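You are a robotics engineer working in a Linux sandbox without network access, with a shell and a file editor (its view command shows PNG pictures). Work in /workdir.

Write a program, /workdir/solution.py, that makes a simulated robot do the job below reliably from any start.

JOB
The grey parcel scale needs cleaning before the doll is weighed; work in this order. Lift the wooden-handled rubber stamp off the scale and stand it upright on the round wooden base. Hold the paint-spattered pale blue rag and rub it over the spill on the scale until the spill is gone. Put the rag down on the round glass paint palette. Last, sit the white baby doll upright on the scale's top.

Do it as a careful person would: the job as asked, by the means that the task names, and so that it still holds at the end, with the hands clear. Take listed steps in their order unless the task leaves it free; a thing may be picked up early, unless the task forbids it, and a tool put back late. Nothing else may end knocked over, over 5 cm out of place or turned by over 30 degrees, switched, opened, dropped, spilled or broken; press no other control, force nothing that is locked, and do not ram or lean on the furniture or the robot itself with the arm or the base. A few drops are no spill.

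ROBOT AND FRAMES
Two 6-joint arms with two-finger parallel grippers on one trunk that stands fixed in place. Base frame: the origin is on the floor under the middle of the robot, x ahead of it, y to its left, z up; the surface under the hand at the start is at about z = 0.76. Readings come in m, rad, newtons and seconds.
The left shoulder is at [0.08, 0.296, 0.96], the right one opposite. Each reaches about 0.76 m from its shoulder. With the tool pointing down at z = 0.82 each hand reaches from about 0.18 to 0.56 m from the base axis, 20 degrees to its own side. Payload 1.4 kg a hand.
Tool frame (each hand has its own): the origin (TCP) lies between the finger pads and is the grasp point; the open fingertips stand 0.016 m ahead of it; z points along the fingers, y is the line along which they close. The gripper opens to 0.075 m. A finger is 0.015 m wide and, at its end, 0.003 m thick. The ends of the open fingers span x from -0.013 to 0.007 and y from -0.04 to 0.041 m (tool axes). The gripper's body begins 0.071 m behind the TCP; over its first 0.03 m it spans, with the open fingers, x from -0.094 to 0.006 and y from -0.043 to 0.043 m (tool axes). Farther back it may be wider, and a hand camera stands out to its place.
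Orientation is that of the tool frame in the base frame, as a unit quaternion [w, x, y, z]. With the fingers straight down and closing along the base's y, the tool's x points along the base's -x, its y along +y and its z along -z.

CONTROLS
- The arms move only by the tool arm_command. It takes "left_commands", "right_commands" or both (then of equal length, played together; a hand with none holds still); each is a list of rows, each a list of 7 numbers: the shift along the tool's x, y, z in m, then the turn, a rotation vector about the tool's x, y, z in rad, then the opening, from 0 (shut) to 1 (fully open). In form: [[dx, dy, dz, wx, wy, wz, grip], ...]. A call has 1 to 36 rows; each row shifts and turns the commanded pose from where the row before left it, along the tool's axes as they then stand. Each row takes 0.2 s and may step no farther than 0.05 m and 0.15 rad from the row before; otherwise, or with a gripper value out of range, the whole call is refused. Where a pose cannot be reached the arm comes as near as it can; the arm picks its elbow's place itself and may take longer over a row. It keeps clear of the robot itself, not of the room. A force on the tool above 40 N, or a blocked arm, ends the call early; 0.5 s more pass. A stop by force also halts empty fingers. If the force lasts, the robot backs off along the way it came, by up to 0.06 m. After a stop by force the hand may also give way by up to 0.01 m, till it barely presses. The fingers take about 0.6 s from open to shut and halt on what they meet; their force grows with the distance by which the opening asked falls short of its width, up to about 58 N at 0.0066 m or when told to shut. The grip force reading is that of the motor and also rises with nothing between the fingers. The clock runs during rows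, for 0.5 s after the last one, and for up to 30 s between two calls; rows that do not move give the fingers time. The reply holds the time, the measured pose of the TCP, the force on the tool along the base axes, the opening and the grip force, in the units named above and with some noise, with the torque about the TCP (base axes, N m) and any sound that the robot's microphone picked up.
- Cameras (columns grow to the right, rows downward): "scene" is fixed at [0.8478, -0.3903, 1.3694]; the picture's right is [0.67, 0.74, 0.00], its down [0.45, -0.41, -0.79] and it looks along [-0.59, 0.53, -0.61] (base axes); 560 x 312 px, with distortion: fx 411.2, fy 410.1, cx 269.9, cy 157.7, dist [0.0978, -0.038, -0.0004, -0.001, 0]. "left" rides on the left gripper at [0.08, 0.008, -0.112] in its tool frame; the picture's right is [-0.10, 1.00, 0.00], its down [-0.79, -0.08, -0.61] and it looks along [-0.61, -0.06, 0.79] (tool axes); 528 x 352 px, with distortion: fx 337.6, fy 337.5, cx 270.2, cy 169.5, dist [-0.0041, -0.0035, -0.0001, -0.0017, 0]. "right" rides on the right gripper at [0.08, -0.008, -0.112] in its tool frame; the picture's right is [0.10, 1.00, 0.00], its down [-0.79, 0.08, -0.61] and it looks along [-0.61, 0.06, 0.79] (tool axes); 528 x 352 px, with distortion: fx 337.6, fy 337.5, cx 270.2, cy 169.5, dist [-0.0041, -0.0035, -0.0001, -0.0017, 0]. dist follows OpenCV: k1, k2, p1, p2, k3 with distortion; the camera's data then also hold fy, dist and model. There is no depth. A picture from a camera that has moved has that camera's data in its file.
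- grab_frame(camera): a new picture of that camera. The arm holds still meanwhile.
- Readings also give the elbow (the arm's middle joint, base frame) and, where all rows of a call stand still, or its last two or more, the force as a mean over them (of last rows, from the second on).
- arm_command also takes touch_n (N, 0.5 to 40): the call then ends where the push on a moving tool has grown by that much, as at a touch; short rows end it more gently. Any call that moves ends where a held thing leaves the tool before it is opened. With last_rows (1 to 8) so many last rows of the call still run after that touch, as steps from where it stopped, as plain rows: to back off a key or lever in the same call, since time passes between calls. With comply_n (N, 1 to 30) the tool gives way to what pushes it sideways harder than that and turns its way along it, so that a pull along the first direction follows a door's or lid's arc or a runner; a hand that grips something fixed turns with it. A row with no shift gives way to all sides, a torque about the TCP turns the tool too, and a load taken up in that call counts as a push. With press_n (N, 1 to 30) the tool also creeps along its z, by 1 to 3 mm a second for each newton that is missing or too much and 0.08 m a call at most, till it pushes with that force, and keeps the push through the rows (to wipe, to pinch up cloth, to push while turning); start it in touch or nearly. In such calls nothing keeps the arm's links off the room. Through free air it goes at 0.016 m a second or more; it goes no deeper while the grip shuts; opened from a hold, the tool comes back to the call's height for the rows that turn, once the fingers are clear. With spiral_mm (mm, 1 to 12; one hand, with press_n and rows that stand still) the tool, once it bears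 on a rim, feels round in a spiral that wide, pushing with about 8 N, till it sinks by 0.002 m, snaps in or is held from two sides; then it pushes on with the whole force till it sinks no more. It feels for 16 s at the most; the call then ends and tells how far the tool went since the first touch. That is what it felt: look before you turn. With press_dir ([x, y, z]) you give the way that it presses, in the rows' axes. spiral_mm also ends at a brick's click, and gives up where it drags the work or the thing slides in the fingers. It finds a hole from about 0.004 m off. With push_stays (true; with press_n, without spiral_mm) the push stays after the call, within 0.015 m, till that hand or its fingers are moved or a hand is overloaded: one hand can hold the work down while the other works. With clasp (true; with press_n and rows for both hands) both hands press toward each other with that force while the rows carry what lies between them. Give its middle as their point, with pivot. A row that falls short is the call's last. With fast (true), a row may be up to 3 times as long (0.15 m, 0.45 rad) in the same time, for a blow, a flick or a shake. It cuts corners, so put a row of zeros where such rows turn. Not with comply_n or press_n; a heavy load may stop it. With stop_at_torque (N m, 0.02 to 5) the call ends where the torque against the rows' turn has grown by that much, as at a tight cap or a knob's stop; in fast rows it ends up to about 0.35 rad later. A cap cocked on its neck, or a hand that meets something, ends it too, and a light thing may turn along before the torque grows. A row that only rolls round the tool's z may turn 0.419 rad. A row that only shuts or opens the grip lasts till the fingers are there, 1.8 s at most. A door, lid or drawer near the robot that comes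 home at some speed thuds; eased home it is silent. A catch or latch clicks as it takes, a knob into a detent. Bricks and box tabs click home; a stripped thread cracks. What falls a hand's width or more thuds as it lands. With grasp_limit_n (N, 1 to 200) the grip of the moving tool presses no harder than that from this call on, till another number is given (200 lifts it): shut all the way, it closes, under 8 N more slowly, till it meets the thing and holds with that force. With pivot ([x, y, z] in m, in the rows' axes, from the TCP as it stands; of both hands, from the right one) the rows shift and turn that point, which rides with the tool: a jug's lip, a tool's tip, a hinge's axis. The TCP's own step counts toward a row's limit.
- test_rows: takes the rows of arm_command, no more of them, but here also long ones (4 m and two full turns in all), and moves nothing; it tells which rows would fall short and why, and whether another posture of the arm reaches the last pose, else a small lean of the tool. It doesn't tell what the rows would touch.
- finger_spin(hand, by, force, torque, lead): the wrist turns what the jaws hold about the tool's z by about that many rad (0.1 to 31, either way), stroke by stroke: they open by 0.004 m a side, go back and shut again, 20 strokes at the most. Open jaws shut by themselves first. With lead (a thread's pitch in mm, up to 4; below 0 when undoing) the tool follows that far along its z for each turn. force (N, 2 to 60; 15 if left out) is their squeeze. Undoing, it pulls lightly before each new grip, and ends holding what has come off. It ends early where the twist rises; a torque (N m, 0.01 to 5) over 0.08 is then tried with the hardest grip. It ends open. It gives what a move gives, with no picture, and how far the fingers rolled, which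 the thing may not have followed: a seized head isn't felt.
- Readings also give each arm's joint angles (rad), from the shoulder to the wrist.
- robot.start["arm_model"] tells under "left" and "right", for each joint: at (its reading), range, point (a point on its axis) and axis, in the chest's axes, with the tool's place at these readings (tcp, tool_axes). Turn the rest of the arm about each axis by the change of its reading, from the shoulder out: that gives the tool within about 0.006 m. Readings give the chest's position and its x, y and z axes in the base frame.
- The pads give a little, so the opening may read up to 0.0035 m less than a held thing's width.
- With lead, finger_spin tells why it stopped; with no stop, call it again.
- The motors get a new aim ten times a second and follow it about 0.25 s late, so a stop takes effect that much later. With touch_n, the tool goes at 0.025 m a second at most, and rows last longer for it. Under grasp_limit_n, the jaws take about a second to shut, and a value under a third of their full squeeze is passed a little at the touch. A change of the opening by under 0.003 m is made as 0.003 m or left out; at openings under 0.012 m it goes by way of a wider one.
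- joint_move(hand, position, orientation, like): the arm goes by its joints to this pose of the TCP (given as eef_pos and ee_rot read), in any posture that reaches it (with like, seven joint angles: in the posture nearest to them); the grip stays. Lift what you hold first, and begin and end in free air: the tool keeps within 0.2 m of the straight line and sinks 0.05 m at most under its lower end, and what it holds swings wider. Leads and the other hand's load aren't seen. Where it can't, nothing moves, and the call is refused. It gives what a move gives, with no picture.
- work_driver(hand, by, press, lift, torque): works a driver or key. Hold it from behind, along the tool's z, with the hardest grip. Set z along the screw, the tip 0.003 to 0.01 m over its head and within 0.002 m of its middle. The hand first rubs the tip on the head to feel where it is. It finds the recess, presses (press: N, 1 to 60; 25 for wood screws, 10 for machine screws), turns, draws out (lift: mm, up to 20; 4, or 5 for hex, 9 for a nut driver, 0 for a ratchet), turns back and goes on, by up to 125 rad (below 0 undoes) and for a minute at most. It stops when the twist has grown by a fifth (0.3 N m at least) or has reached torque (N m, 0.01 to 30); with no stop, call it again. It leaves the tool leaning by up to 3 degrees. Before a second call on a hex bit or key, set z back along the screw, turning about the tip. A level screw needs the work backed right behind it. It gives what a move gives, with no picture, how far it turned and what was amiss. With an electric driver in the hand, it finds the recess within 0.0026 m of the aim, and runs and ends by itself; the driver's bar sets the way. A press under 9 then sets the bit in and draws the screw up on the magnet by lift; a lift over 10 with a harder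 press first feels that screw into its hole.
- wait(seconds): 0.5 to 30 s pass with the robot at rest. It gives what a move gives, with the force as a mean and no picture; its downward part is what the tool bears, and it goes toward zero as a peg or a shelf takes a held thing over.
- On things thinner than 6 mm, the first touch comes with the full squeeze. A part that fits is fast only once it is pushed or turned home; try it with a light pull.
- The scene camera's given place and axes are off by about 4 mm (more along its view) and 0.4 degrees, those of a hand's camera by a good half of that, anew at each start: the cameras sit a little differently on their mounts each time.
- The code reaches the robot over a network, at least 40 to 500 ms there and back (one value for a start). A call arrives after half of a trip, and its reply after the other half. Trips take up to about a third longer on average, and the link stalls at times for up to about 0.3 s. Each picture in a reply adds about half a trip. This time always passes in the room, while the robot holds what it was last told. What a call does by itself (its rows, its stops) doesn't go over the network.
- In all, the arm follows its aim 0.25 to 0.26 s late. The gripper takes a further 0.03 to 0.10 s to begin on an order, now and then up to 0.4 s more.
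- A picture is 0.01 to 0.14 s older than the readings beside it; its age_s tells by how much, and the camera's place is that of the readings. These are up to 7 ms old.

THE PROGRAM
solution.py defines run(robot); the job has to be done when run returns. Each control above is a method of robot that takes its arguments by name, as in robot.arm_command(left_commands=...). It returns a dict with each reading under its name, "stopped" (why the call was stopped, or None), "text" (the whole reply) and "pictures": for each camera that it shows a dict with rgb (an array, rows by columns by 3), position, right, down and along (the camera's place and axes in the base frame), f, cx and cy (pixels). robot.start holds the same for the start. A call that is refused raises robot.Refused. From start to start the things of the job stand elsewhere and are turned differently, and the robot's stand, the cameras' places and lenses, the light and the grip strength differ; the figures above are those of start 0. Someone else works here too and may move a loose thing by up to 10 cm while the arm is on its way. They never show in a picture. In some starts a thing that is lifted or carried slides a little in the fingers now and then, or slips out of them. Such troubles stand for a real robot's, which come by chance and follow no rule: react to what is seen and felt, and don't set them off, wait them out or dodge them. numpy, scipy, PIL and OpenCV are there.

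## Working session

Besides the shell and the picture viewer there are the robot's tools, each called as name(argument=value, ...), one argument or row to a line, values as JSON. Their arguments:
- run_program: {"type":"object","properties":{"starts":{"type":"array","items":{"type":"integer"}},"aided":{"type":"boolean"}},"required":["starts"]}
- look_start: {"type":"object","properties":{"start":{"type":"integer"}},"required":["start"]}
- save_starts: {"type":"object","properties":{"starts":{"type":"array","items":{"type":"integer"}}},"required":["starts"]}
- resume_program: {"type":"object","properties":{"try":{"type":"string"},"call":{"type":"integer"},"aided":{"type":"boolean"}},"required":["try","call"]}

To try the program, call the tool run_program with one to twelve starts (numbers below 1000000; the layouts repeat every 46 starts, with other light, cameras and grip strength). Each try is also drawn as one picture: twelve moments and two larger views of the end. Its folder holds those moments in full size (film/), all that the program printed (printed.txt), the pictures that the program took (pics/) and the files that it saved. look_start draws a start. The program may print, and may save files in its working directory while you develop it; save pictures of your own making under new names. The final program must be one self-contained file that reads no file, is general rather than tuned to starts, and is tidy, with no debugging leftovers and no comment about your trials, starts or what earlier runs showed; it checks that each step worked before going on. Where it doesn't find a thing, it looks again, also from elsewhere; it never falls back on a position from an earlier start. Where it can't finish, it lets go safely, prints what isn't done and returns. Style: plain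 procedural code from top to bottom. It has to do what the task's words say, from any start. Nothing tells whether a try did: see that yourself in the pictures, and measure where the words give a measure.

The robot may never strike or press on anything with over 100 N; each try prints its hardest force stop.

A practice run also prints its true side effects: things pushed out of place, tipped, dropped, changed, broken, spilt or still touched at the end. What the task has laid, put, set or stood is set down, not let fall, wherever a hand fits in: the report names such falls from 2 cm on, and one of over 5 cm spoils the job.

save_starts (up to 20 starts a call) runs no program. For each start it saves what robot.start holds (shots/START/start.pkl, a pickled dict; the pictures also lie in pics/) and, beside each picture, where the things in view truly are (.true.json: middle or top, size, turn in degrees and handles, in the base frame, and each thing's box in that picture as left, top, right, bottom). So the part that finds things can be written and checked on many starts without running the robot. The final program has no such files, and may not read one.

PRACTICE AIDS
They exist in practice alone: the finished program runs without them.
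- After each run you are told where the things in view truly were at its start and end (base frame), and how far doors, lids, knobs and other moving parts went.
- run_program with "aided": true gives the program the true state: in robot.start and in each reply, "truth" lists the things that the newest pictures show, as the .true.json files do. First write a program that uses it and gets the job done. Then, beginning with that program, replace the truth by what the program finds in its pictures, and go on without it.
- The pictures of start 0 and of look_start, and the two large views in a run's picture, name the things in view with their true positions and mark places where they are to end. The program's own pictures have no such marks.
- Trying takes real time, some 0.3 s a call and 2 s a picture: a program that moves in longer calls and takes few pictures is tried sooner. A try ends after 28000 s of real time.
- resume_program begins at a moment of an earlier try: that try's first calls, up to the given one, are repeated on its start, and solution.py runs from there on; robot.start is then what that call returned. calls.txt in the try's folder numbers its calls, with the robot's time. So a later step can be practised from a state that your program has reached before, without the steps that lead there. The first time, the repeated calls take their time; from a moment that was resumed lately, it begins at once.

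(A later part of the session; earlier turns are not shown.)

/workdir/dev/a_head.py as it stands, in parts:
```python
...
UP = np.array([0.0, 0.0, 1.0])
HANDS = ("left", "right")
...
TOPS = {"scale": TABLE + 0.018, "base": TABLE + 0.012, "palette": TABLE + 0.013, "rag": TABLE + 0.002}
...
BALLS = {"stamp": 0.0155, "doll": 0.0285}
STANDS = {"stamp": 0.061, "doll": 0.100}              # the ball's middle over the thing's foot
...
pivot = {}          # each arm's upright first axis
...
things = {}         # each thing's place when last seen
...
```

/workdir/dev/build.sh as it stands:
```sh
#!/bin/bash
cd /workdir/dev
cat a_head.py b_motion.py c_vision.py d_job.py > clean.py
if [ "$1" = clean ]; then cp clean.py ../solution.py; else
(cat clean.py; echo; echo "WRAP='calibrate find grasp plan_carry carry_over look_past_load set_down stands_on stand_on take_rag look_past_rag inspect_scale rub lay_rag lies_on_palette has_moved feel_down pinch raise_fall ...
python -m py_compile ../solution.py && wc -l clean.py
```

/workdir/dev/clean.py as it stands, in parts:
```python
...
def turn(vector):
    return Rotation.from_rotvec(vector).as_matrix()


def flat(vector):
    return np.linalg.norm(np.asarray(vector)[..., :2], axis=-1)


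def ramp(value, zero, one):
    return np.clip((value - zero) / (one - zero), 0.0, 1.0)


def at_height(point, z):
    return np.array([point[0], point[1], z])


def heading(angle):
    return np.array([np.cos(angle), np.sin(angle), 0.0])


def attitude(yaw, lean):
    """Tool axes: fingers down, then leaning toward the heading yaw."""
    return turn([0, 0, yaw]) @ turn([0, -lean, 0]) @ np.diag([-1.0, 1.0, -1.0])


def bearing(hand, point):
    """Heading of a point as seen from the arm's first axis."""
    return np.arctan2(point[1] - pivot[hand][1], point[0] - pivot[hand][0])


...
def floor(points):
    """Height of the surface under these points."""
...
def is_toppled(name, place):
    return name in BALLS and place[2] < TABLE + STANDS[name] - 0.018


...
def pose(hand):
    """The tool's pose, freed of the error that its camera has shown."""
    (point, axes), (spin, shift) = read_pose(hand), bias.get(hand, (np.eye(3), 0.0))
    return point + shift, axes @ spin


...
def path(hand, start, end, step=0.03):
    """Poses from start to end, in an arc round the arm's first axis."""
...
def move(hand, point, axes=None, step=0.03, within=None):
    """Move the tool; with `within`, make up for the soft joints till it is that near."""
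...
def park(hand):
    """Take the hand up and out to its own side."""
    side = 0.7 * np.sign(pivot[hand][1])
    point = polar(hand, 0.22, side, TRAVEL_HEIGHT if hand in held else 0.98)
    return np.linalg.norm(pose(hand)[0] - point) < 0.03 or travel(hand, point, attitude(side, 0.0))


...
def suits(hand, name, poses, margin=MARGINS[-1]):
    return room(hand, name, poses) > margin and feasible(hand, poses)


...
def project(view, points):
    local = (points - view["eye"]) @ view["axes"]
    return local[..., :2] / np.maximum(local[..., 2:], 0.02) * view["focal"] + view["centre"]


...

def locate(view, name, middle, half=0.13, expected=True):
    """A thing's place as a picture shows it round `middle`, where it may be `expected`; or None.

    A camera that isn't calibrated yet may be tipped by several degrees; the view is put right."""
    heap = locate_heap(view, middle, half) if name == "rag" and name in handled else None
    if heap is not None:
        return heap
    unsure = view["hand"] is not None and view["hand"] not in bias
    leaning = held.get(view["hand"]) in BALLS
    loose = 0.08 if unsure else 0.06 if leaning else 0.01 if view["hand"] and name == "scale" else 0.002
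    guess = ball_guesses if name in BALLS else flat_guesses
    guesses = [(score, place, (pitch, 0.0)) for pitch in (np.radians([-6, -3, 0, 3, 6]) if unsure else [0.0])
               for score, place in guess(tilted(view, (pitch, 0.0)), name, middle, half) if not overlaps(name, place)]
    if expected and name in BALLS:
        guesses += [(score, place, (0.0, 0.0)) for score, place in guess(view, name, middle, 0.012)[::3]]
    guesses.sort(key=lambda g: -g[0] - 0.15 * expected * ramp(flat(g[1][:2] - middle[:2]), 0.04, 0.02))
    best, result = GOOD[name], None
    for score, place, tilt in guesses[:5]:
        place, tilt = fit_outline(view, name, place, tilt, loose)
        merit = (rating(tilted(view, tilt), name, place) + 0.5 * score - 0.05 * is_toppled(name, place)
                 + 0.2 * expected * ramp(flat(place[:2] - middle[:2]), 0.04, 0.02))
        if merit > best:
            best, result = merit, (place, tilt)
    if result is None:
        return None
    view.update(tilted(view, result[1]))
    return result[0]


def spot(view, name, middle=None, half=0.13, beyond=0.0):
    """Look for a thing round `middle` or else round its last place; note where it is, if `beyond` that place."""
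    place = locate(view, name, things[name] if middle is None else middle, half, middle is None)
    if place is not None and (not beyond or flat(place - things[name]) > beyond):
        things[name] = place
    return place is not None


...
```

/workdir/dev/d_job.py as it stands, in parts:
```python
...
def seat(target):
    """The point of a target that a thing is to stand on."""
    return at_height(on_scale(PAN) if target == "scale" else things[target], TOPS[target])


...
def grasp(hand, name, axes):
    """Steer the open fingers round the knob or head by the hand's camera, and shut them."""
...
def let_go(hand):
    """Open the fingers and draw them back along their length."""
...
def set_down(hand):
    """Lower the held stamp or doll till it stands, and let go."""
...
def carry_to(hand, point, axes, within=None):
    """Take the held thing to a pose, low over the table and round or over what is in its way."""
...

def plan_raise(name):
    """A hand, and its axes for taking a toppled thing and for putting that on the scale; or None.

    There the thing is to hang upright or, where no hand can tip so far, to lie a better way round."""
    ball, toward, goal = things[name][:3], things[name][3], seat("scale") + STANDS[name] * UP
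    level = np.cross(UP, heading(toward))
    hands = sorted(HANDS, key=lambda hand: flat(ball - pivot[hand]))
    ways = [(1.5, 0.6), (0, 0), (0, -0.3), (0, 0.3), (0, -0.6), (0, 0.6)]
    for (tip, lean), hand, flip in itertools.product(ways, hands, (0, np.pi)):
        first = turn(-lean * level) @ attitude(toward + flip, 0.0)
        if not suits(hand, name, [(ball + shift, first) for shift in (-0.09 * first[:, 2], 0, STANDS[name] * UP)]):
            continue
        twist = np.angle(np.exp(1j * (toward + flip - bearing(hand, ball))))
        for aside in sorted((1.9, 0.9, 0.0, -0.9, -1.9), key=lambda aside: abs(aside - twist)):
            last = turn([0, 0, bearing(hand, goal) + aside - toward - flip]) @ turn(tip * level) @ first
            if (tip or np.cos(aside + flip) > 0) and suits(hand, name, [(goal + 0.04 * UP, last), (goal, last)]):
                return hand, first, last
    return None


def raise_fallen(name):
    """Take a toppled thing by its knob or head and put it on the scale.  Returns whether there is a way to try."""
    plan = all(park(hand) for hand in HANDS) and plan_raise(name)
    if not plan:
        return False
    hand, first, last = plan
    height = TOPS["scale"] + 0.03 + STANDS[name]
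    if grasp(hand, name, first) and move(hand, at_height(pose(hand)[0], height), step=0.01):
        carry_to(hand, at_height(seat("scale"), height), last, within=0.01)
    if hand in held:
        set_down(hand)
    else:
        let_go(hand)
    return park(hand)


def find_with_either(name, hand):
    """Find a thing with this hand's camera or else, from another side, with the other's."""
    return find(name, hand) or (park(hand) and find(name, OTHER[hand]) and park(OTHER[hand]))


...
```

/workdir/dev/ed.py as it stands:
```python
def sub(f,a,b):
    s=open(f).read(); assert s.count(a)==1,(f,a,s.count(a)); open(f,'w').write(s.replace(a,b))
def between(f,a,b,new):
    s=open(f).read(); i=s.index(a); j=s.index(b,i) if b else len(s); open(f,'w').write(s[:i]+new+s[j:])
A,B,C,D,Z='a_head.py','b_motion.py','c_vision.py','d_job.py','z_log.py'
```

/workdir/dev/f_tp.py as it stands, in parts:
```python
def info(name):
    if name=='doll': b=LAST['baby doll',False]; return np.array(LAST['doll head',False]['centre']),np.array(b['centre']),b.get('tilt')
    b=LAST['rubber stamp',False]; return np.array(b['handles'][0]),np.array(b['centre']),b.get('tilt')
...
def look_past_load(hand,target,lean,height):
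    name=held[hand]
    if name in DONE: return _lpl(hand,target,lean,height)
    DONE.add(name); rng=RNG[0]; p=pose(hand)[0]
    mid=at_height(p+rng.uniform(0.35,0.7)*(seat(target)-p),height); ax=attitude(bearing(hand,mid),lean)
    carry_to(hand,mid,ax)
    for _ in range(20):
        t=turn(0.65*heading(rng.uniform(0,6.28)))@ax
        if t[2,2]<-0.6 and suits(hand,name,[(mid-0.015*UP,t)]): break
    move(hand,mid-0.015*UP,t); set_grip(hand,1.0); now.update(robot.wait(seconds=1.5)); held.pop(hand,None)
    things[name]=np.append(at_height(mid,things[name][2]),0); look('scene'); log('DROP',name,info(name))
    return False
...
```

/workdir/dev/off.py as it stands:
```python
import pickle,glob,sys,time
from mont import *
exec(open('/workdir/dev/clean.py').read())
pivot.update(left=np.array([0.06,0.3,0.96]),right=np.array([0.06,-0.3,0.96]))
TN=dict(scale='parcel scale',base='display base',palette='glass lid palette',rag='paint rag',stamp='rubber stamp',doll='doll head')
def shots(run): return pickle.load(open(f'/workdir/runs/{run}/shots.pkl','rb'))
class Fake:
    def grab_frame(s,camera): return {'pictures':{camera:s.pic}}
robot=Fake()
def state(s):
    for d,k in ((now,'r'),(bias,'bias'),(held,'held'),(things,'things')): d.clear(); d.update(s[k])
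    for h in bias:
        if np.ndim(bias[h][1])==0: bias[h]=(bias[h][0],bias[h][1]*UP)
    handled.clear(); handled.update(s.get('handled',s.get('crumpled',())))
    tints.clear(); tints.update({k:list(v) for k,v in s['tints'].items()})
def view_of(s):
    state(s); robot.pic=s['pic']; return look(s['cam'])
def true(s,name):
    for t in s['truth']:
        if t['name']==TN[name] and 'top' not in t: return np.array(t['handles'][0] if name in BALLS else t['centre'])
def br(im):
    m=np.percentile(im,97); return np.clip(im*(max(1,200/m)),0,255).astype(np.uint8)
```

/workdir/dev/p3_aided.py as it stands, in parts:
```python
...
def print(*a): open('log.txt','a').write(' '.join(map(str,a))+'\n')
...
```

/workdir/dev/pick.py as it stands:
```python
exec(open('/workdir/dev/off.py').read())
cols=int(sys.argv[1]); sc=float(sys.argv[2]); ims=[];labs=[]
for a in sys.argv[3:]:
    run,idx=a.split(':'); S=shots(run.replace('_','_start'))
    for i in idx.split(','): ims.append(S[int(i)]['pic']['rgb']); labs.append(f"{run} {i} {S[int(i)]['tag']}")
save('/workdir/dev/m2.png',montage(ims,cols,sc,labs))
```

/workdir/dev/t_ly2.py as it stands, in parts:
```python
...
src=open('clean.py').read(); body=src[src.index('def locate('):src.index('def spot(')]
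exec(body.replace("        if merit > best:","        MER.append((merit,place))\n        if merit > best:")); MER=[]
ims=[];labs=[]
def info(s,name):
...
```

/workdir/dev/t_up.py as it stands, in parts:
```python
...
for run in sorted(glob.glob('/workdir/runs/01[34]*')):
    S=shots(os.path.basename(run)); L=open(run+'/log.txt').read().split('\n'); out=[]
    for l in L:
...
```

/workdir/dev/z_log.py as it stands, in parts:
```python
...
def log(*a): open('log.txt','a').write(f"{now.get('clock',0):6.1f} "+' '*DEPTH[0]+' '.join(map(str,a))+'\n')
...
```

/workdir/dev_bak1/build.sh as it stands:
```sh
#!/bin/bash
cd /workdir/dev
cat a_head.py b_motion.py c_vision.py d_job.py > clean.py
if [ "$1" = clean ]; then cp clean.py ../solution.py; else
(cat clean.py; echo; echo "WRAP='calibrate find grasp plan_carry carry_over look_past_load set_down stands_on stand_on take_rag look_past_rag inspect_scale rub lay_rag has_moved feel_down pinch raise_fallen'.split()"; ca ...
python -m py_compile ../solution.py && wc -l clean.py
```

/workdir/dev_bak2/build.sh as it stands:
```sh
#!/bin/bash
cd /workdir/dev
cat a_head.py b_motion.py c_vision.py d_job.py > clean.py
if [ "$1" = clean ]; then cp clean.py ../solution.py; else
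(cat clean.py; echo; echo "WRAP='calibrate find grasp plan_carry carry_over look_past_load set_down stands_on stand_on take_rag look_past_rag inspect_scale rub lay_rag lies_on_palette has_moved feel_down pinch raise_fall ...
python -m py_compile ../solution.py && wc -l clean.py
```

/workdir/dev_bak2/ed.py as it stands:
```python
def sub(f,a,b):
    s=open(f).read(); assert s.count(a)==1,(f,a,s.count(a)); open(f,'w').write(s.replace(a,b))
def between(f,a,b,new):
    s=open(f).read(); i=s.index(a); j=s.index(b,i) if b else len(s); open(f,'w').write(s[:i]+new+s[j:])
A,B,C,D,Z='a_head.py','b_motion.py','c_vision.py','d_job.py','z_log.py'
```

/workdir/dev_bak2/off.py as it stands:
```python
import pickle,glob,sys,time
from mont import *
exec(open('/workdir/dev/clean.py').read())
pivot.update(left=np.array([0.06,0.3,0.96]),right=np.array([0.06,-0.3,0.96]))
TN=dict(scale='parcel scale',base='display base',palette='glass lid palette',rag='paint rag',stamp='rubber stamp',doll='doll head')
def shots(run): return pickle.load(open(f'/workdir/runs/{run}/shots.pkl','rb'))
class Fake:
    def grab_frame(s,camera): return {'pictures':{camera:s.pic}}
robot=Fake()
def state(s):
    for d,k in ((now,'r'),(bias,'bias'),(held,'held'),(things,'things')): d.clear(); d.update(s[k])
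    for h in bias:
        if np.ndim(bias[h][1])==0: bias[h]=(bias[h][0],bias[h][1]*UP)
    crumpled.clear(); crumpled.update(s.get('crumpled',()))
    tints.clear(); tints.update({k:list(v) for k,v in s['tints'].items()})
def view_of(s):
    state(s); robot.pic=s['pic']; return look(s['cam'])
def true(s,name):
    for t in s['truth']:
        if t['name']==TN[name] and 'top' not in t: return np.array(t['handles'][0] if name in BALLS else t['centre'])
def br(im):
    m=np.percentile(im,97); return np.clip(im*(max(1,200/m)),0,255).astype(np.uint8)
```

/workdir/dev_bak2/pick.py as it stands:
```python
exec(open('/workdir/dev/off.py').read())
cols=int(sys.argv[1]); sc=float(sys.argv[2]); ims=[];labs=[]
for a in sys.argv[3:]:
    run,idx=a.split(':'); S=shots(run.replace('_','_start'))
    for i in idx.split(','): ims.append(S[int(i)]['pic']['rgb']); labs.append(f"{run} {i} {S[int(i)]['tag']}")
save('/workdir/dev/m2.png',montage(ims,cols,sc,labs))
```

```bash
cd /workdir/dev; cat > t_up2.py <<'E'
exec(open('/workdir/dev/off.py').read())
import os,re
src=open('clean.py').read(); body=src[src.index('def locate('):src.index('def spot(')]
exec(body.replace("        if merit > best:","        MER.append((merit,place))\n        if merit > best:")); MER=[]
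def info(s,name):
    T={t['name']:t for t in s['truth'] if 'top' not in t}
    if name=='doll': return np.array(T['doll head']['centre']),np.array(T['baby doll']['centre']),T['baby doll']['tilt']
    return np.array(T['rubber stamp']['handles'][0]),np.array(T['rubber stamp']['centre']),T['rubber stamp']['tilt']
for run in sorted(sum((glob.glob('/workdir/runs/'+a+'*') for a in sys.argv[2:]),[])):
    S=shots(os.path.basename(run)); L=open(run+'/log.txt').read().split('\n'); prev=None
    for l in L:
        m=re.search(r'(?:spot|MISS) ('+sys.argv[1]+r') #(\d+) (right|left)',l)
        if not m: continue
        name,i=m.group(1),int(m.group(2)); s=S[i]
        if 'grasp' in s['tag'] or name not in s['handled']: continue
        ball,bd,tilt=info(s,name); v=view_of(s); px=project(v,ball)
        if not (40<px[0]<490 and 20<px[1]<250): continue
        key=np.r_[ball,v['eye']]
        if prev is not None and np.abs(key-prev).max()<0.015: continue
        prev=key; MER.clear(); p=locate(v,name,ball+(0.02,-0.02,0),0.13,False)
        good=lambda q: np.linalg.norm(q[:3]-ball)<0.03
        f=lambda c: '%.2f'%max([m for m,q in MER if c(q)],default=0)
        print(run[-9:],i,m.group(3),'tilt',tilt,'true',f(good),'false up',f(lambda q: not good(q) and not is_toppled(name,q)),'false lying',f(lambda q: not good(q) and is_toppled(name,q)),'' if p is None else ('OK' if good(p) else 'WRONG'), '' if p is None or not good(p) or tilt<30 else round((np.degrees(p[3]-np.arctan2(*(bd-ball)[1::-1]))+180)%360-180),flush=True)
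E
python t_up2.py doll 024 021 023; python pick.py 3 0.8 024_2360:43,45,46 024_2350:47,48,49
```

```text
start2303 21 right tilt 98 true 0.48 false up 0.64 false lying 0.61  
start2303 22 right tilt 98 true 0.00 false up 0.00 false lying 0.77 WRONG 
start2303 26 right tilt 93 true 0.66 false up 0.66 false lying 0.00  
start2303 27 right tilt 93 true 0.00 false up 0.51 false lying 0.00  
start2303 28 right tilt 93 true 0.00 false up 0.00 false lying 0.43  
start2303 39 left tilt 93 true 1.07 false up 0.55 false lying 0.37 OK 10
start2303 46 right tilt 84 true 0.76 false up 0.63 false lying 0.00 OK 24
start2303 50 right tilt 84 true 0.77 false up 0.55 false lying 0.00 OK 14
start2307 4 right tilt 84 true 0.99 false up 0.00 false lying 0.32 OK -12
start2307 5 right tilt 84 true 0.99 false up 0.54 false lying 0.00 OK -12
start2307 6 right tilt 84 true 1.10 false up 0.55 false lying 0.00 OK 48
start2346 38 right tilt 48 true 0.91 false up 0.46 false lying 0.92 WRONG 
start2346 40 right tilt 48 true 0.00 false up 0.30 false lying 0.50  
start2346 41 right tilt 48 true 0.00 false up 0.39 false lying 0.64  
start2346 43 right tilt 48 true 0.35 false up 0.64 false lying 0.49  
start2346 53 left tilt 49 true 0.00 false up 0.41 false lying 0.67  
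start2346 57 left tilt 50 true 0.00 false up 0.31 false lying 0.54  
start2346 60 left tilt 50 true 0.00 false up 0.48 false lying 0.66  
start2348 29 right tilt 84 true 0.88 false up 0.37 false lying 0.00 OK -28
start2348 31 right tilt 84 true 0.00 false up 0.37 false lying 0.39  
start2348 32 right tilt 84 true 0.86 false up 0.45 false lying 0.00 OK -23
start2348 33 right tilt 84 true 0.82 false up 0.65 false lying 0.00 OK -18
start2348 40 right tilt 63 true 1.17 false up 0.00 false lying 0.43 OK -14
start2348 41 right tilt 63 true 1.15 false up 0.70 false lying 0.00 OK -4
start2348 47 right tilt 102 true 0.00 false up 0.64 false lying 0.00  
start2348 48 right tilt 102 true 0.00 false up 0.55 false lying 0.00  
start2348 49 right tilt 102 true 0.00 false up 0.00 false lying 0.40  
start2348 59 left tilt 102 true 0.00 false up 0.89 false lying 0.53 WRONG 
start2348 60 left tilt 102 true 0.80 false up 0.49 false lying 0.00 OK 42
start2348 66 right tilt 63 true 1.00 false up 0.70 false lying 0.00 OK -25
start2348 67 right tilt 63 true 0.85 false up 0.64 false lying 0.00 OK -15
start2348 73 right tilt 0 true 0.86 false up 0.67 false lying 0.00 OK 
start2350 32 right tilt 0 true 0.96 false up 0.00 false lying 0.53 OK 
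start2350 41 right tilt 64 true 0.99 false up 0.62 false lying 0.34 OK -4
start2350 43 right tilt 64 true 1.02 false up 0.65 false lying 0.00 OK -14
start2350 47 right tilt 64 true 1.01 false up 0.70 false lying 0.00 OK -39
start2353 35 right tilt 86 true 0.94 false up 0.58 false lying 0.00 OK 22
start2353 36 right tilt 86 true 1.05 false up 0.71 false lying 0.00 OK -13
start2353 41 right tilt 86 true 0.97 false up 0.57 false lying 0.00 OK -1
start2353 42 right tilt 86 true 1.01 false up 0.59 false lying 0.00 OK -1
start2357 46 right tilt 0 true 0.95 false up 0.42 false lying 0.44 OK 
start2357 48 right tilt 0 true 1.07 false up 0.00 false lying 0.55 OK 
start2357 54 right tilt 0 true 0.91 false up 0.61 false lying 0.00 OK 
start2360 33 right tilt 0 true 0.68 false up 0.00 false lying 0.58  
start2360 35 right tilt 0 true 0.85 false up 0.00 false lying 0.41 OK 
start2360 43 right tilt 0 true 0.82 false up 0.56 false lying 0.88 WRONG 
```

View /workdir/dev/m1.png

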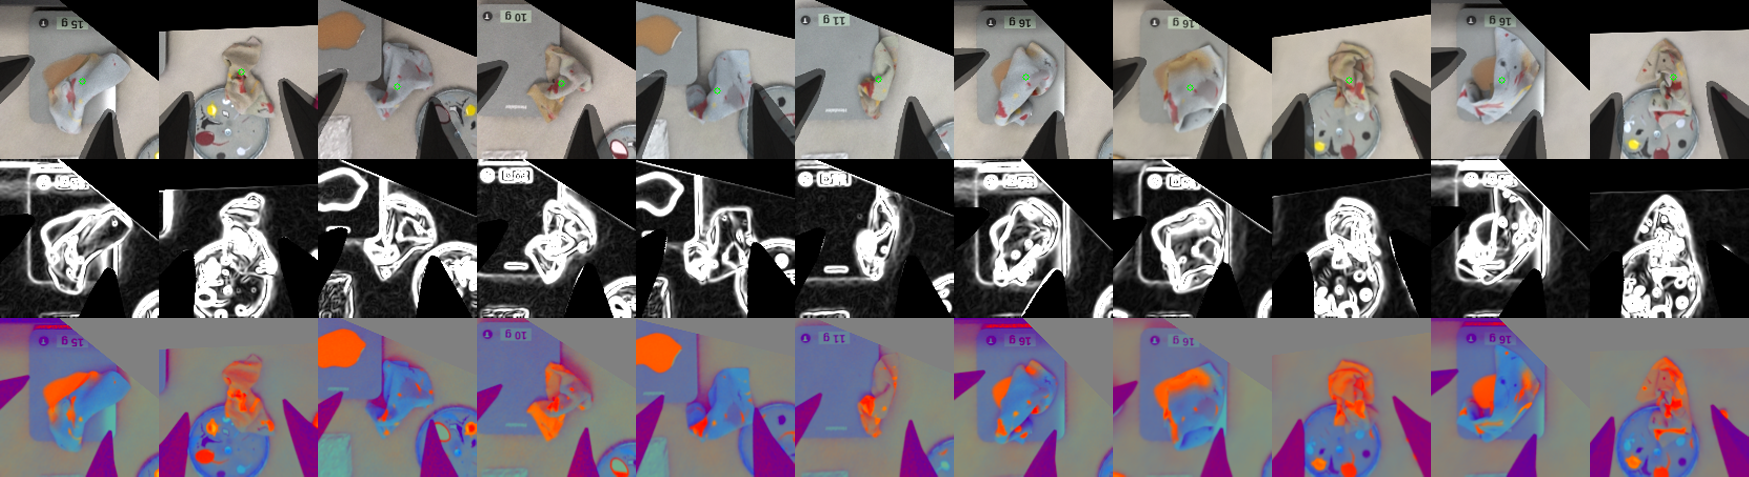

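View /workdir/dev/m2.png

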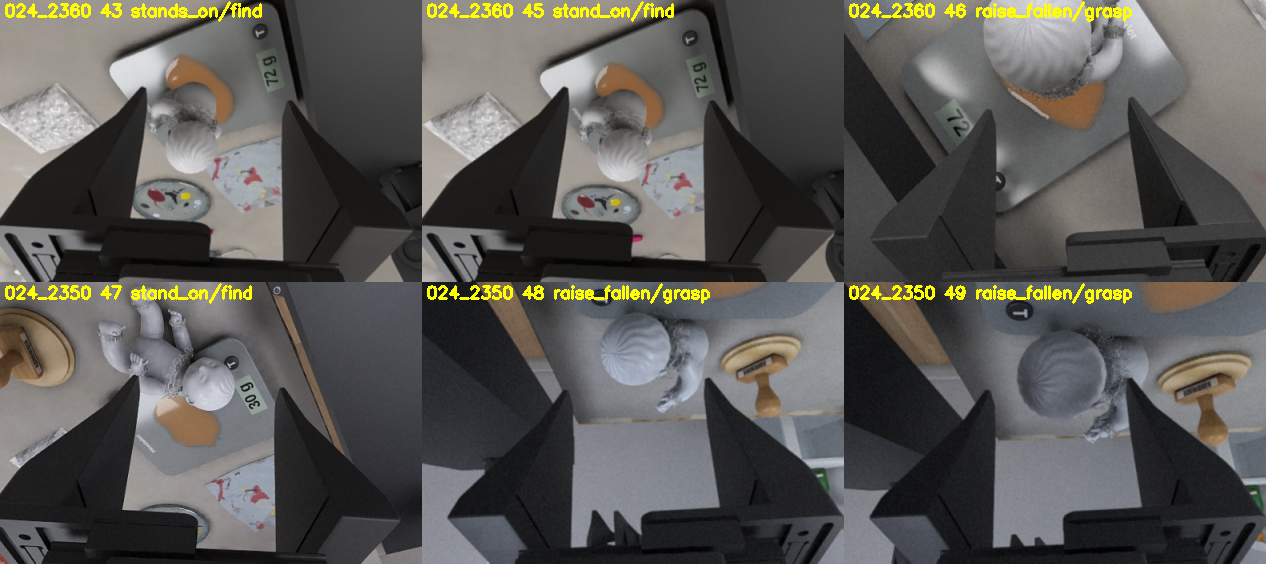

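```bash
cd /workdir/runs/; awk '$1>199 && $1<224' 024_start2350/log.txt | cut -c1-170 | grep -v "find \|spot scale"; echo;  awk '$1>183 && $1<230' 024_start2353/log.txt | cut -c1-190 | grep -v "find \|spot scale"; echo;  awk '$1>159 && $1<290' 024_start2348/log.txt | cut -c1-200 | grep -v "find \|spot scale\|plan_r"
```

```text
 199.6   DROP doll (array([0.27 , 0.006, 0.822]), array([ 0.314, -0.032,  0.793]), 64)
 199.6  < carry_over False tcp [0.314, 0.019, 0.884] op 0.075 0.0 Fz 0.0 rubber stamp:[0.456, -0.12, 0.811] tilt 0 baby doll:[0.314, -0.032, 0.793] tilt 64
 199.6  > stands_on right doll scale 0.035
 203.4   MISS doll #41 right  r [0] other 0.32 shift None err None 0.5s
 203.4  < stands_on False tcp [0.263, -0.022, 0.974] op 0.075 0.0 Fz 2.0
 207.7   spot doll #43 right [0.274, 0.005, 0.82, 5.149] r [0.85] other 0.44 shift [-39  -6 -36] err [ 4 -1 -2] 0.6s
 207.7  > raise_fallen doll
 212.2   > plan_raise doll
 212.2   < plan_raise (left,<(3, 3)>,<(3, 3)>) 
 212.2   > grasp left doll <(3, 3)>
 218.8    MISS doll #44 left  r [0] other 0.32 shift None err None 1.0s
 222.9    MISS doll #45 left  r [0] other 0.45 shift None err None 1.1s
 222.9   < grasp False tcp [0.26, 0.033, 0.858] op 0.075 0.1 Fz 1.2 rubber stamp:[0.456, -0.12, 0.811] tilt 0 baby doll:[0.314, -0.032, 0.793] tilt 64

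 183.2   > plan_raise doll
 183.2   < plan_raise (right,<(3, 3)>,<(3, 3)>) 
 183.2   > grasp right doll <(3, 3)>
 190.7    spot doll #37 right [0.451, -0.175, 0.786, 2.618] r [0.85] other None shift [-8  0  1] err [ -6 -12  -7] 1.3s
 193.9    spot doll #38 right [0.448, -0.174, 0.785, 2.356] r [0.8] other None shift [-2  0 -1] err [ -9 -11  -8] 1.2s
 197.3    spot doll #39 right [0.446, -0.175, 0.784, 2.269] r [0.77] other None shift [-3  0 -1] err [-11 -12  -9] 1.5s
 201.3   < grasp True tcp [0.448, -0.168, 0.785] op 0.0547 27.1 Fz 1.8 rubber stamp:[0.547, -0.182, 0.811] tilt 0 baby doll:[0.432, -0.104, 0.787] tilt 86
 207.5   STOP right doll None ['stopped in row 10 (right hand): the held thing left the tool; the commanded pose is now the measured one'] [0.446, -0.169, 0.864] 0.0
 216.9  < raise_fallen True 
 223.7   spot doll #41 right [0.456, -0.214, 0.793, 2.094] r [0.84] other 0.44 shift [ 10 -45   9] err [ -2 -11   0] 0.7s
 226.0   spot doll #42 right [0.455, -0.217, 0.793, 2.094] r [0.85] other 0.48 shift [-1 -3  0] err [ -3 -14   0] 0.6s
 226.0  > raise_fallen doll
 229.6   > plan_raise doll
 229.6   < plan_raise None 
 229.6  < raise_fallen False 
 229.6 < stand_on False tcp [0.227, -0.443, 0.983] op 0.0745 0.1 Fz 0.7
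 229.6 FINAL doll False (array([ 0.458, -0.203,  0.793]), array([ 0.425, -0.147,  0.787]), 86)
 229.6 END

 159.2   > grasp left doll <(3, 3)>
 166.3    spot doll #34 left [0.411, -0.024, 0.795, 3.665] r [0.79] other None shift [ 3 -3 11] err [-2  0  2] 1.6s
 169.9    spot doll #35 left [0.419, -0.027, 0.792, 3.491] r [0.63] other None shift [ 8 -3 -3] err [ 6 -3 -1] 1.2s
 172.3    spot doll #36 left [0.416, -0.025, 0.793, 3.578] r [0.65] other None shift [-3  2  1] err [ 3 -1  0] 1.2s
 176.5    spot doll #37 left [0.418, -0.028, 0.792, 3.491] r [0.6] other None shift [ 3 -3 -1] err [ 5 -4 -1] 1.2s
 180.4    MISS doll #38 left  r [0] other 0.47 shift None err None 0.9s
 183.5   < grasp True tcp [0.419, -0.028, 0.79] op 0.0524 26.8 Fz 1.9 rubber stamp:[0.65, -0.09, 0.811] tilt 0 baby doll:[0.35, -0.016, 0.785] tilt 84
 191.3   > set_down left
 191.3    > feel_down left 0.788
 229.9    < feel_down True tcp [0.396, 0.118, 0.798] op 0.0522 25.2 Fz 8.0
 230.8    MOVED baby doll [0.411 0.036 0.807] -> [0.411 0.017 0.791] -176.0 64
 233.5   < set_down None tcp [0.384, 0.106, 0.851] op 0.075 0.0 Fz -1.8 rubber stamp:[0.65, -0.09, 0.811] tilt 0 baby doll:[0.409, 0.017, 0.791] tilt 63
 240.7  < raise_fallen True 
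 246.4   spot doll #40 right [0.404, 0.079, 0.819, 4.451] r [0.98] other 0.47 shift [  8 -39  21] err [-6  6 -3] 0.7s
 248.5   spot doll #41 right [0.404, 0.079, 0.819, 4.538] r [1.0] other 0.45 shift [-1  0  0] err [-6  6 -3] 0.8s
 248.5  > raise_fallen doll
 253.3   > grasp left doll <(3, 3)>
 259.6    spot doll #42 left [0.395, 0.074, 0.82, 5.323] r [0.63] other 0.34 shift [-9 -5  2] err [-15   1  -2] 1.3s
 262.6    spot doll #43 left [0.396, 0.071, 0.82, 4.538] r [0.52] other None shift [ 1 -3 -1] err [-14  -2  -2] 1.4s
 265.9    spot doll #44 left [0.398, 0.074, 0.824, 4.625] r [0.76] other 0.44 shift [2 3 5] err [-12   1   2] 1.1s
 270.0    spot doll #45 left [0.399, 0.075, 0.825, 4.625] r [0.71] other 0.32 shift [1 1 0] err [-11   2   3] 1.1s
 273.2   < grasp True tcp [0.399, 0.076, 0.821] op 0.0543 28.4 Fz 0.4 rubber stamp:[0.65, -0.09, 0.811] tilt 0 baby doll:[0.409, 0.017, 0.791] tilt 63
 280.1   > set_down left
 280.1    > feel_down left 0.788
 285.7    < feel_down True tcp [0.393, 0.124, 0.901] op 0.0545 28.9 Fz 5.1
 286.6    MOVED baby doll [0.426 0.131 0.838] -> [0.48  0.162 0.8  ] 117.0 102
 289.2   < set_down None tcp [0.35, 0.086, 0.938] op 0.075 0.0 Fz -0.7 rubber stamp:[0.65, -0.09, 0.811] tilt 0 baby doll:[0.48, 0.162, 0.8] tilt 102
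```

```bash
cd /workdir/dev; python - <<'E'
exec(open('ed.py').read())
sub(C,"- 0.05 * is_toppled","- 0.15 * is_toppled")
between(D,'def plan_raise(','def find_with_either(','''def plan_raise(name):
    """A hand, its axes for taking a toppled thing, and its pose for putting that down; or None.

    There the thing is to hang upright or, where no hand can tip so far, to lie a better way round."""
    ball, toward, length = things[name][:3], things[name][3], 0.8 * STANDS[name]
    rise = ball[2] - BALLS[name] - floor(ball + length * heading(toward))
    level = np.cross(UP, heading(toward))
    hands = sorted(HANDS, key=lambda hand: flat(ball - pivot[hand]))
    ways = [(np.arccos(ramp(rise, 0, length)), 0.6), (0, 0), (0, -0.3), (0, 0.3), (0, -0.6), (0, 0.6)]
    for (tip, lean), hand, flip in itertools.product(ways, hands, (0, np.pi)):
        first = turn(-lean * level) @ attitude(toward + flip, 0.0)
        if not suits(hand, name, [(ball + shift, first) for shift in (-0.09 * first[:, 2], 0, length * UP)]):
            continue
        twist = np.angle(np.exp(1j * (toward + flip - bearing(hand, ball))))
        asides = sorted((1.9, 0.9, 0.0, -0.9, -1.9), key=lambda aside: abs(aside - twist))
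        for place, aside in itertools.product((seat("scale"), ball), asides):
            goal = at_height(place, TOPS["scale"] + 0.03 + STANDS[name])
            last = turn([0, 0, bearing(hand, goal) + aside - toward - flip]) @ turn(tip * level) @ first
            if (tip or np.cos(aside + flip) > 0) and suits(hand, name, [(goal, last), (goal - 0.04 * UP, last)]):
                return hand, first, (goal, last)
    return None


def raise_fallen(name):
    """Take a toppled thing by its knob or head and stand it up.  Returns whether there was a way to try."""
    plan = all(park(hand) for hand in HANDS) and plan_raise(name)
    if not plan:
        return False
    hand, first, (goal, last) = plan
    if grasp(hand, name, first) and move(hand, at_height(pose(hand)[0], goal[2]), step=0.01):
        carry_to(hand, goal, last, within=0.01)
    if hand in held:
        set_down(hand)
    else:
        let_go(hand)
    return park(hand)


''')
E
sed -i 's/mid-0.015\*UP/mid-0.005*UP/g; s/turn(0.65\*/turn(0.75*/' f_tp.py; ./build.sh f_tp.py
```

```text
1132 clean.py
```

run_program(
  starts=[2393,2395,2398,2402,2405],
  aided=true,
)

```text
start 2393: the program ran to its end; ended at 804 s after 540 calls; force stops 2, the hardest at 41 N; side effects: doll tipped; stamp tipped; picture: runs/025_start2393/film.png
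truly, at the start (base frame, m): rubber stamp middle [0.347, 0.186, 0.817], turned -154.0 degrees; display base top [0.509, -0.013, 0.771], turned 155.0 degrees; paint rag middle [0.253, 0.408, 0.761], its own corners [[0.143, 0.501, 0.761], [0.158, 0.304, 0.761], [0.356, 0.318, 0.761], [0.341, 0.515, 0.761]], 100% lying open; glass lid palette middle [0.486, 0.399, 0.768], turned 27.0 degrees; baby doll middle [0.287, -0.097, 0.795], turned 143.0 degrees; parcel scale pan top [0.298, 0.17, 0.778], turned -90.0 degrees; doll head middle [0.286, -0.099, 0.86], turned to -0.0 degrees (shut 0.0, open 90.0); doll right arm middle [0.248, -0.091, 0.805], turned to -0.0 degrees (shut 0.0, open 60.0); doll left arm middle [0.304, -0.133, 0.805], turned to -0.0 degrees (shut 0.0, open 60.0); doll right leg middle [0.248, -0.107, 0.771], turned to -0.0 degrees (shut 0.0, open 80.0); parcel scale tare button middle [0.194, 0.115, 0.779], slid to -0.0 (shut 0.0, open 0.002); doll left leg middle [0.288, -0.137, 0.771], turned to -0.0 degrees (shut 0.0, open 80.0); parcel scale middle [0.28, 0.17, 0.769], turned -90.0 degrees; silicone finger cap middle [0.448, 0.557, 0.767], turned 161.0 degrees; display base middle [0.509, -0.013, 0.766], turned 155.0 degrees; silicone finger cap middle [0.5, 0.573, 0.767], turned -137.0 degrees
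truly, at the end (base frame, m): rubber stamp middle [0.491, -0.032, 0.789], turned 28.0 degrees; display base top [0.511, -0.013, 0.771], turned 155.0 degrees; paint rag middle [0.253, 0.408, 0.761], its own corners [[0.143, 0.501, 0.761], [0.158, 0.304, 0.761], [0.356, 0.318, 0.761], [0.341, 0.515, 0.761]], 100% lying open; glass lid palette middle [0.486, 0.399, 0.768], turned 27.0 degrees; baby doll middle [0.4, 0.017, 0.786], turned 121.0 degrees; parcel scale pan top [0.298, 0.17, 0.778], turned -90.0 degrees; silicone finger cap middle [0.448, 0.557, 0.767], turned 161.0 degrees; parcel scale middle [0.28, 0.17, 0.769], turned -90.0 degrees; silicone finger cap middle [0.5, 0.573, 0.767], turned -137.0 degrees; parcel scale tare button middle [0.194, 0.115, 0.779], slid to -0.0 (shut 0.0, open 0.002); silicone finger cap middle [0.53, 0.651, 0.767], turned -161.0 degrees
truly, parts that move: doll head turns from 0 (shut) to 90 (open) degrees: -0 at the start, -12.5 to -0 on the way, -12.5 at the end; doll right arm turns from 0 (shut) to 60 (open) degrees: -0 at the start, -0 to -0 on the way, -0 at the end; doll left arm turns from 0 (shut) to 60 (open) degrees: -0 at the start, -0 to 0.8 on the way, 0.8 at the end; doll right leg turns from 0 (shut) to 80 (open) degrees: -0 at the start, -0 to -0 on the way, 0 at the end; parcel scale tare button slides from 0 (shut) to 2 (open) mm: -0 at the start, -0 to -0 on the way, -0 at the end; doll left leg turns from 0 (shut) to 80 (open) degrees: -0 at the start, -0 to -0 on the way, 0 at the end

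start 2395: the program ran to its end; ended at 760 s after 590 calls; force stops 0; side effects: doll tipped; stamp tipped; picture: runs/025_start2395/film.png
truly, at the start (base frame, m): rubber stamp middle [0.346, 0.081, 0.817], turned 130.0 degrees; display base top [0.458, -0.197, 0.771], turned 18.0 degrees; paint rag middle [0.253, 0.308, 0.761], its own corners [[0.143, 0.401, 0.761], [0.158, 0.204, 0.761], [0.356, 0.218, 0.761], [0.341, 0.415, 0.761]], 100% lying open; glass lid palette middle [0.502, 0.33, 0.768], turned -99.0 degrees; baby doll middle [0.303, -0.243, 0.795], turned 2.0 degrees; parcel scale pan top [0.298, 0.07, 0.778], turned -90.0 degrees; doll head middle [0.303, -0.241, 0.86], turned to -0.0 degrees (shut 0.0, open 90.0); doll right arm middle [0.337, -0.224, 0.805], turned to -0.0 degrees (shut 0.0, open 60.0); doll left arm middle [0.268, -0.226, 0.805], turned to -0.0 degrees (shut 0.0, open 60.0); doll right leg middle [0.328, -0.211, 0.771], turned to -0.0 degrees (shut 0.0, open 80.0); doll left leg middle [0.277, -0.213, 0.771], turned to 0.0 degrees (shut 0.0, open 80.0); parcel scale middle [0.28, 0.07, 0.769], turned -90.0 degrees; parcel scale tare button middle [0.194, 0.015, 0.779], slid to -0.0 (shut 0.0, open 0.002); display base middle [0.458, -0.197, 0.766], turned 18.0 degrees; moss bag middle [0.529, 0.04, 0.77]; silicone finger cap middle [0.448, 0.458, 0.767], turned 161.0 degrees
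truly, at the end (base frame, m): rubber stamp middle [0.261, -0.137, 0.776], turned 118.0 degrees; display base top [0.458, -0.197, 0.771], turned 18.0 degrees; paint rag middle [0.253, 0.308, 0.761], its own corners [[0.143, 0.401, 0.761], [0.158, 0.204, 0.761], [0.356, 0.218, 0.761], [0.341, 0.415, 0.761]], 100% lying open; glass lid palette middle [0.502, 0.33, 0.768], turned -99.0 degrees; baby doll middle [0.238, 0.018, 0.803], turned 123.0 degrees; parcel scale pan top [0.298, 0.07, 0.778], turned -90.0 degrees; silicone finger cap middle [0.448, 0.458, 0.767], turned 161.0 degrees; silicone finger cap middle [0.5, 0.473, 0.767], turned -137.0 degrees; silicone finger cap middle [0.53, 0.551, 0.767], turned -161.0 degrees; display base middle [0.458, -0.197, 0.766], turned 18.0 degrees; glue gun trigger middle [0.563, 0.6, 0.777], turned to -0.0 degrees (shut 0.0, open 17.0); doll right arm middle [0.229, 0.047, 0.83], turned to -0.0 degrees (shut 0.0, open 60.0); loaded glue stick middle [0.533, 0.687, 0.777], slid to 0.0 (shut 0.0, open 0.11); hot glue gun middle [0.579, 0.592, 0.777], turned -30.0 degrees; parcel scale middle [0.28, 0.07, 0.769], turned -90.0 degrees; doll head middle [0.293, 0.051, 0.811], turned to 55.2 degrees (shut 0.0, open 90.0)
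truly, parts that move: doll head turns from 0 (shut) to 90 (open) degrees: -0 at the start, -0 to 60.9 on the way, 55.2 at the end; doll right arm turns from 0 (shut) to 60 (open) degrees: -0 at the start, -0 to -0 on the way, -0 at the end; doll left arm turns from 0 (shut) to 60 (open) degrees: -0 at the start, -0 to -0 on the way, -0 at the end; doll right leg turns from 0 (shut) to 80 (open) degrees: -0 at the start, -0 to -0 on the way, 0 at the end; doll left leg turns from 0 (shut) to 80 (open) degrees: 0 at the start, 0 to 0.1 on the way, 0.1 at the end; parcel scale tare button slides from 0 (shut) to 2 (open) mm: -0 at the start, -0 to -0 on the way, -0 at the end; glue gun trigger turns from 0 (shut) to 17 (open) degrees: -0 at the start, -0 to -0 on the way, -0 at the end; loaded glue stick slides from 0 (shut) to 110 (open) mm: 0 at the start, 0 to 0 on the way, 0 at the end

start 2398: the program ran to its end; ended at 668 s after 502 calls; force stops 0; side effects: doll tipped; picture: runs/025_start2398/film.png
truly, at the start (base frame, m): rubber stamp middle [0.334, 0.117, 0.817], turned 106.0 degrees; display base top [0.496, -0.093, 0.771], turned -20.0 degrees; paint rag middle [0.253, 0.358, 0.761], its own corners [[0.143, 0.451, 0.761], [0.158, 0.254, 0.761], [0.356, 0.268, 0.761], [0.341, 0.465, 0.761]], 100% lying open; glass lid palette middle [0.501, 0.324, 0.768], turned -178.0 degrees; baby doll middle [0.277, -0.239, 0.795], turned 72.0 degrees; parcel scale pan top [0.298, 0.12, 0.778], turned -90.0 degrees; doll head middle [0.275, -0.238, 0.86], turned to -0.0 degrees (shut 0.0, open 90.0); doll right arm middle [0.271, -0.2, 0.805], turned to -0.0 degrees (shut 0.0, open 60.0); doll right leg middle [0.256, -0.205, 0.771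], turned to -0.0 degrees (shut 0.0, open 80.0); parcel scale tare button middle [0.194, 0.065, 0.779], slid to -0.0 (shut 0.0, open 0.002); display base middle [0.496, -0.093, 0.766], turned -20.0 degrees; doll left arm middle [0.249, -0.266, 0.805], turned to -0.0 degrees (shut 0.0, open 60.0); parcel scale middle [0.28, 0.12, 0.769], turned -90.0 degrees; moss bag middle [0.529, 0.09, 0.77]; yarn comb middle [0.67, -0.04, 0.762], turned -82.0 degrees; silicone finger cap middle [0.448, 0.507, 0.767], turned 161.0 degrees
truly, at the end (base frame, m): rubber stamp middle [0.492, -0.103, 0.811], turned 107.0 degrees; display base top [0.496, -0.093, 0.771], turned -20.0 degrees; paint rag middle [0.253, 0.358, 0.761], its own corners [[0.143, 0.451, 0.761], [0.158, 0.254, 0.761], [0.356, 0.268, 0.761], [0.341, 0.465, 0.761]], 100% lying open; glass lid palette middle [0.501, 0.324, 0.768], turned -178.0 degrees; baby doll middle [0.284, -0.034, 0.787], turned 96.0 degrees; parcel scale pan top [0.298, 0.12, 0.778], turned -90.0 degrees; silicone finger cap middle [0.448, 0.507, 0.767], turned 161.0 degrees; silicone finger cap middle [0.5, 0.523, 0.767], turned -137.0 degrees; parcel scale middle [0.28, 0.12, 0.769], turned -90.0 degrees; silicone finger cap middle [0.53, 0.601, 0.767], turned -161.0 degrees; parcel scale tare button middle [0.194, 0.065, 0.779], slid to -0.0 (shut 0.0, open 0.002); glue gun trigger middle [0.563, 0.649, 0.777], turned to -0.0 degrees (shut 0.0, open 17.0); doll left arm middle [0.292, -0.041, 0.826], turned to -0.0 degrees (shut 0.0, open 60.0); doll left leg middle [0.255, -0.033, 0.824], turned to 0.3 degrees (shut 0.0, open 80.0)
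truly, parts that move: doll head turns from 0 (shut) to 90 (open) degrees: -0 at the start, -1.2 to -0 on the way, -1 at the end; doll right arm turns from 0 (shut) to 60 (open) degrees: -0 at the start, -0 to -0 on the way, -0 at the end; doll right leg turns from 0 (shut) to 80 (open) degrees: -0 at the start, -0 to -0 on the way, 0 at the end; parcel scale tare button slides from 0 (shut) to 2 (open) mm: -0 at the start, -0 to -0 on the way, -0 at the end; doll left arm turns from 0 (shut) to 60 (open) degrees: -0 at the start, -0 to -0 on the way, -0 at the end; glue gun trigger turns from 0 (shut) to 17 (open) degrees: -0 at the start, -0 to -0 on the way, -0 at the end; doll left leg turns from 0 (shut) to 80 (open) degrees: -0 at the start, -0 to 0.3 on the way, 0.3 at the end

start 2402: the program ran to its end; ended at 197 s after 172 calls; force stops 0; side effects: stamp tipped; stamp was dropped, not set down; rubber stamp was let fall 7 cm into its place; picture: runs/025_start2402/film.png
truly, at the start (base frame, m): rubber stamp middle [0.359, 0.064, 0.817], turned 43.0 degrees; display base top [0.51, -0.117, 0.771], turned 166.0 degrees; paint rag middle [0.253, 0.308, 0.761], its own corners [[0.143, 0.401, 0.761], [0.158, 0.204, 0.761], [0.356, 0.218, 0.761], [0.341, 0.415, 0.761]], 100% lying open; glass lid palette middle [0.483, 0.3, 0.768], turned 165.0 degrees; baby doll middle [0.314, -0.293, 0.795], turned 46.0 degrees; parcel scale pan top [0.298, 0.07, 0.778], turned -90.0 degrees; doll right arm middle [0.325, -0.255, 0.805], turned to -0.0 degrees (shut 0.0, open 60.0); doll head middle [0.313, -0.292, 0.86], turned to 0.0 degrees (shut 0.0, open 90.0); parcel scale tare button middle [0.194, 0.015, 0.779], slid to -0.0 (shut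 0.0, open 0.002); parcel scale middle [0.28, 0.07, 0.769], turned -90.0 degrees; doll right leg middle [0.309, -0.253, 0.771], turned to 0.0 degrees (shut 0.0, open 80.0); display base middle [0.51, -0.117, 0.766], turned 166.0 degrees; doll left arm middle [0.277, -0.305, 0.805], turned to -0.0 degrees (shut 0.0, open 60.0); doll left leg middle [0.274, -0.29, 0.771], turned to 0.0 degrees (shut 0.0, open 80.0); moss bag middle [0.529, 0.04, 0.77]; silicone finger cap middle [0.448, 0.457, 0.767], turned 161.0 degrees
truly, at the end (base frame, m): rubber stamp middle [0.483, -0.088, 0.783], turned 25.0 degrees; display base top [0.51, -0.117, 0.771], turned 166.0 degrees; paint rag middle [0.253, 0.308, 0.761], its own corners [[0.143, 0.401, 0.761], [0.158, 0.204, 0.761], [0.356, 0.218, 0.761], [0.341, 0.415, 0.761]], 100% lying open; glass lid palette middle [0.483, 0.3, 0.768], turned 165.0 degrees; baby doll middle [0.299, 0.072, 0.813], turned 94.0 degrees; parcel scale pan top [0.298, 0.07, 0.778], turned -90.0 degrees; silicone finger cap middle [0.448, 0.457, 0.767], turned 161.0 degrees; silicone finger cap middle [0.5, 0.473, 0.767], turned -137.0 degrees; doll right arm middle [0.278, 0.105, 0.823], turned to -0.0 degrees (shut 0.0, open 60.0); doll head middle [0.297, 0.072, 0.878], turned to -0.0 degrees (shut 0.0, open 90.0); doll right leg middle [0.266, 0.095, 0.789], turned to -0.0 degrees (shut 0.0, open 80.0); silicone finger cap middle [0.53, 0.551, 0.767], turned -161.0 degrees; parcel scale middle [0.28, 0.07, 0.769], turned -90.0 degrees; doll left leg middle [0.27, 0.044, 0.789], turned to 0.0 degrees (shut 0.0, open 80.0); glue gun trigger middle [0.563, 0.599, 0.777], turned to -0.0 degrees (shut 0.0, open 17.0); yarn end middle [0.612, 0.49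, 0.761], its own corners [[0.602, 0.508, 0.761], [0.616, 0.469, 0.761], [0.62, 0.47, 0.761], [0.613, 0.497, 0.761]], 100% lying open
truly, parts that move: doll right arm turns from 0 (shut) to 60 (open) degrees: -0 at the start, -0 to -0 on the way, -0 at the end; doll head turns from 0 (shut) to 90 (open) degrees: 0 at the start, 0 to 0 on the way, -0 at the end; parcel scale tare button slides from 0 (shut) to 2 (open) mm: -0 at the start, -0 to -0 on the way, -0 at the end; doll right leg turns from 0 (shut) to 80 (open) degrees: 0 at the start, 0 to 0 on the way, -0 at the end; doll left arm turns from 0 (shut) to 60 (open) degrees: -0 at the start, -0 to -0 on the way, -0 at the end; doll left leg turns from 0 (shut) to 80 (open) degrees: 0 at the start, 0 to 0 on the way, 0 at the end; glue gun trigger turns from 0 (shut) to 17 (open) degrees: -0 at the start, -0 to -0 on the way, -0 at the end

start 2405: the program ran to its end; ended at 216 s after 207 calls; force stops 0; side effects: stamp tipped; picture: runs/025_start2405/film.png
truly, at the start (base frame, m): rubber stamp middle [0.357, 0.119, 0.817], turned -99.0 degrees; display base top [0.52, -0.066, 0.771], turned 46.0 degrees; paint rag middle [0.253, 0.358, 0.761], its own corners [[0.143, 0.451, 0.761], [0.158, 0.254, 0.761], [0.356, 0.268, 0.761], [0.341, 0.465, 0.761]], 100% lying open; glass lid palette middle [0.515, 0.368, 0.768], turned -93.0 degrees; baby doll middle [0.231, -0.064, 0.795], turned -108.0 degrees; parcel scale pan top [0.298, 0.12, 0.778], turned -90.0 degrees; doll head middle [0.233, -0.065, 0.86], turned to 0.0 degrees (shut 0.0, open 90.0); doll left arm middle [0.259, -0.037, 0.805], turned to -0.0 degrees (shut 0.0, open 60.0); doll right arm middle [0.238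, -0.103, 0.805], turned to -0.0 degrees (shut 0.0, open 60.0); doll left leg middle [0.268, -0.049, 0.771], turned to 0.0 degrees (shut 0.0, open 80.0); parcel scale tare button middle [0.194, 0.065, 0.779], slid to -0.0 (shut 0.0, open 0.002); doll right leg middle [0.253, -0.098, 0.771], turned to 0.0 degrees (shut 0.0, open 80.0); parcel scale middle [0.28, 0.12, 0.769], turned -90.0 degrees; display base middle [0.52, -0.066, 0.766], turned 46.0 degrees; moss bag middle [0.529, 0.09, 0.77]; silicone finger cap middle [0.448, 0.507, 0.767], turned 161.0 degrees
truly, at the end (base frame, m): rubber stamp middle [0.512, -0.062, 0.788], turned 103.0 degrees; display base top [0.515, -0.076, 0.771], turned 31.0 degrees; paint rag middle [0.253, 0.358, 0.761], its own corners [[0.143, 0.451, 0.761], [0.158, 0.254, 0.761], [0.356, 0.268, 0.761], [0.341, 0.465, 0.761]], 100% lying open; glass lid palette middle [0.515, 0.368, 0.768], turned -93.0 degrees; baby doll middle [0.301, 0.118, 0.813], turned -171.0 degrees; silicone finger cap middle [0.448, 0.507, 0.767], turned 161.0 degrees; doll head middle [0.301, 0.116, 0.878], turned to -0.1 degrees (shut 0.0, open 90.0); silicone finger cap middle [0.5, 0.523, 0.767], turned -137.0 degrees; doll right arm middle [0.27, 0.095, 0.823], turned to -0.0 degrees (shut 0.0, open 60.0); parcel scale middle [0.28, 0.12, 0.769], turned -90.0 degrees; doll left arm middle [0.338, 0.105, 0.823], turned to -0.0 degrees (shut 0.0, open 60.0); doll right leg middle [0.281, 0.083, 0.789], turned to 0.0 degrees (shut 0.0, open 80.0); silicone finger cap middle [0.53, 0.601, 0.767], turned -161.0 degrees; doll left leg middle [0.331, 0.091, 0.789], turned to 0.0 degrees (shut 0.0, open 80.0); parcel scale tare button middle [0.194, 0.065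, 0.779], slid to -0.0 (shut 0.0, open 0.002); glue gun trigger middle [0.563, 0.649, 0.777], turned to -0.0 degrees (shut 0.0, open 17.0)
truly, parts that move: doll head turns from 0 (shut) to 90 (open) degrees: 0 at the start, -0.1 to 0 on the way, -0.1 at the end; doll left arm turns from 0 (shut) to 60 (open) degrees: -0 at the start, -0 to -0 on the way, -0 at the end; doll right arm turns from 0 (shut) to 60 (open) degrees: -0 at the start, -0 to -0 on the way, -0 at the end; doll left leg turns from 0 (shut) to 80 (open) degrees: 0 at the start, 0 to 0 on the way, 0 at the end; parcel scale tare button slides from 0 (shut) to 2 (open) mm: -0 at the start, -0 to -0 on the way, -0 at the end; doll right leg turns from 0 (shut) to 80 (open) degrees: 0 at the start, 0 to 0 on the way, 0 at the end; glue gun trigger turns from 0 (shut) to 17 (open) degrees: -0 at the start, -0 to -0 on the way, -0 at the end
```

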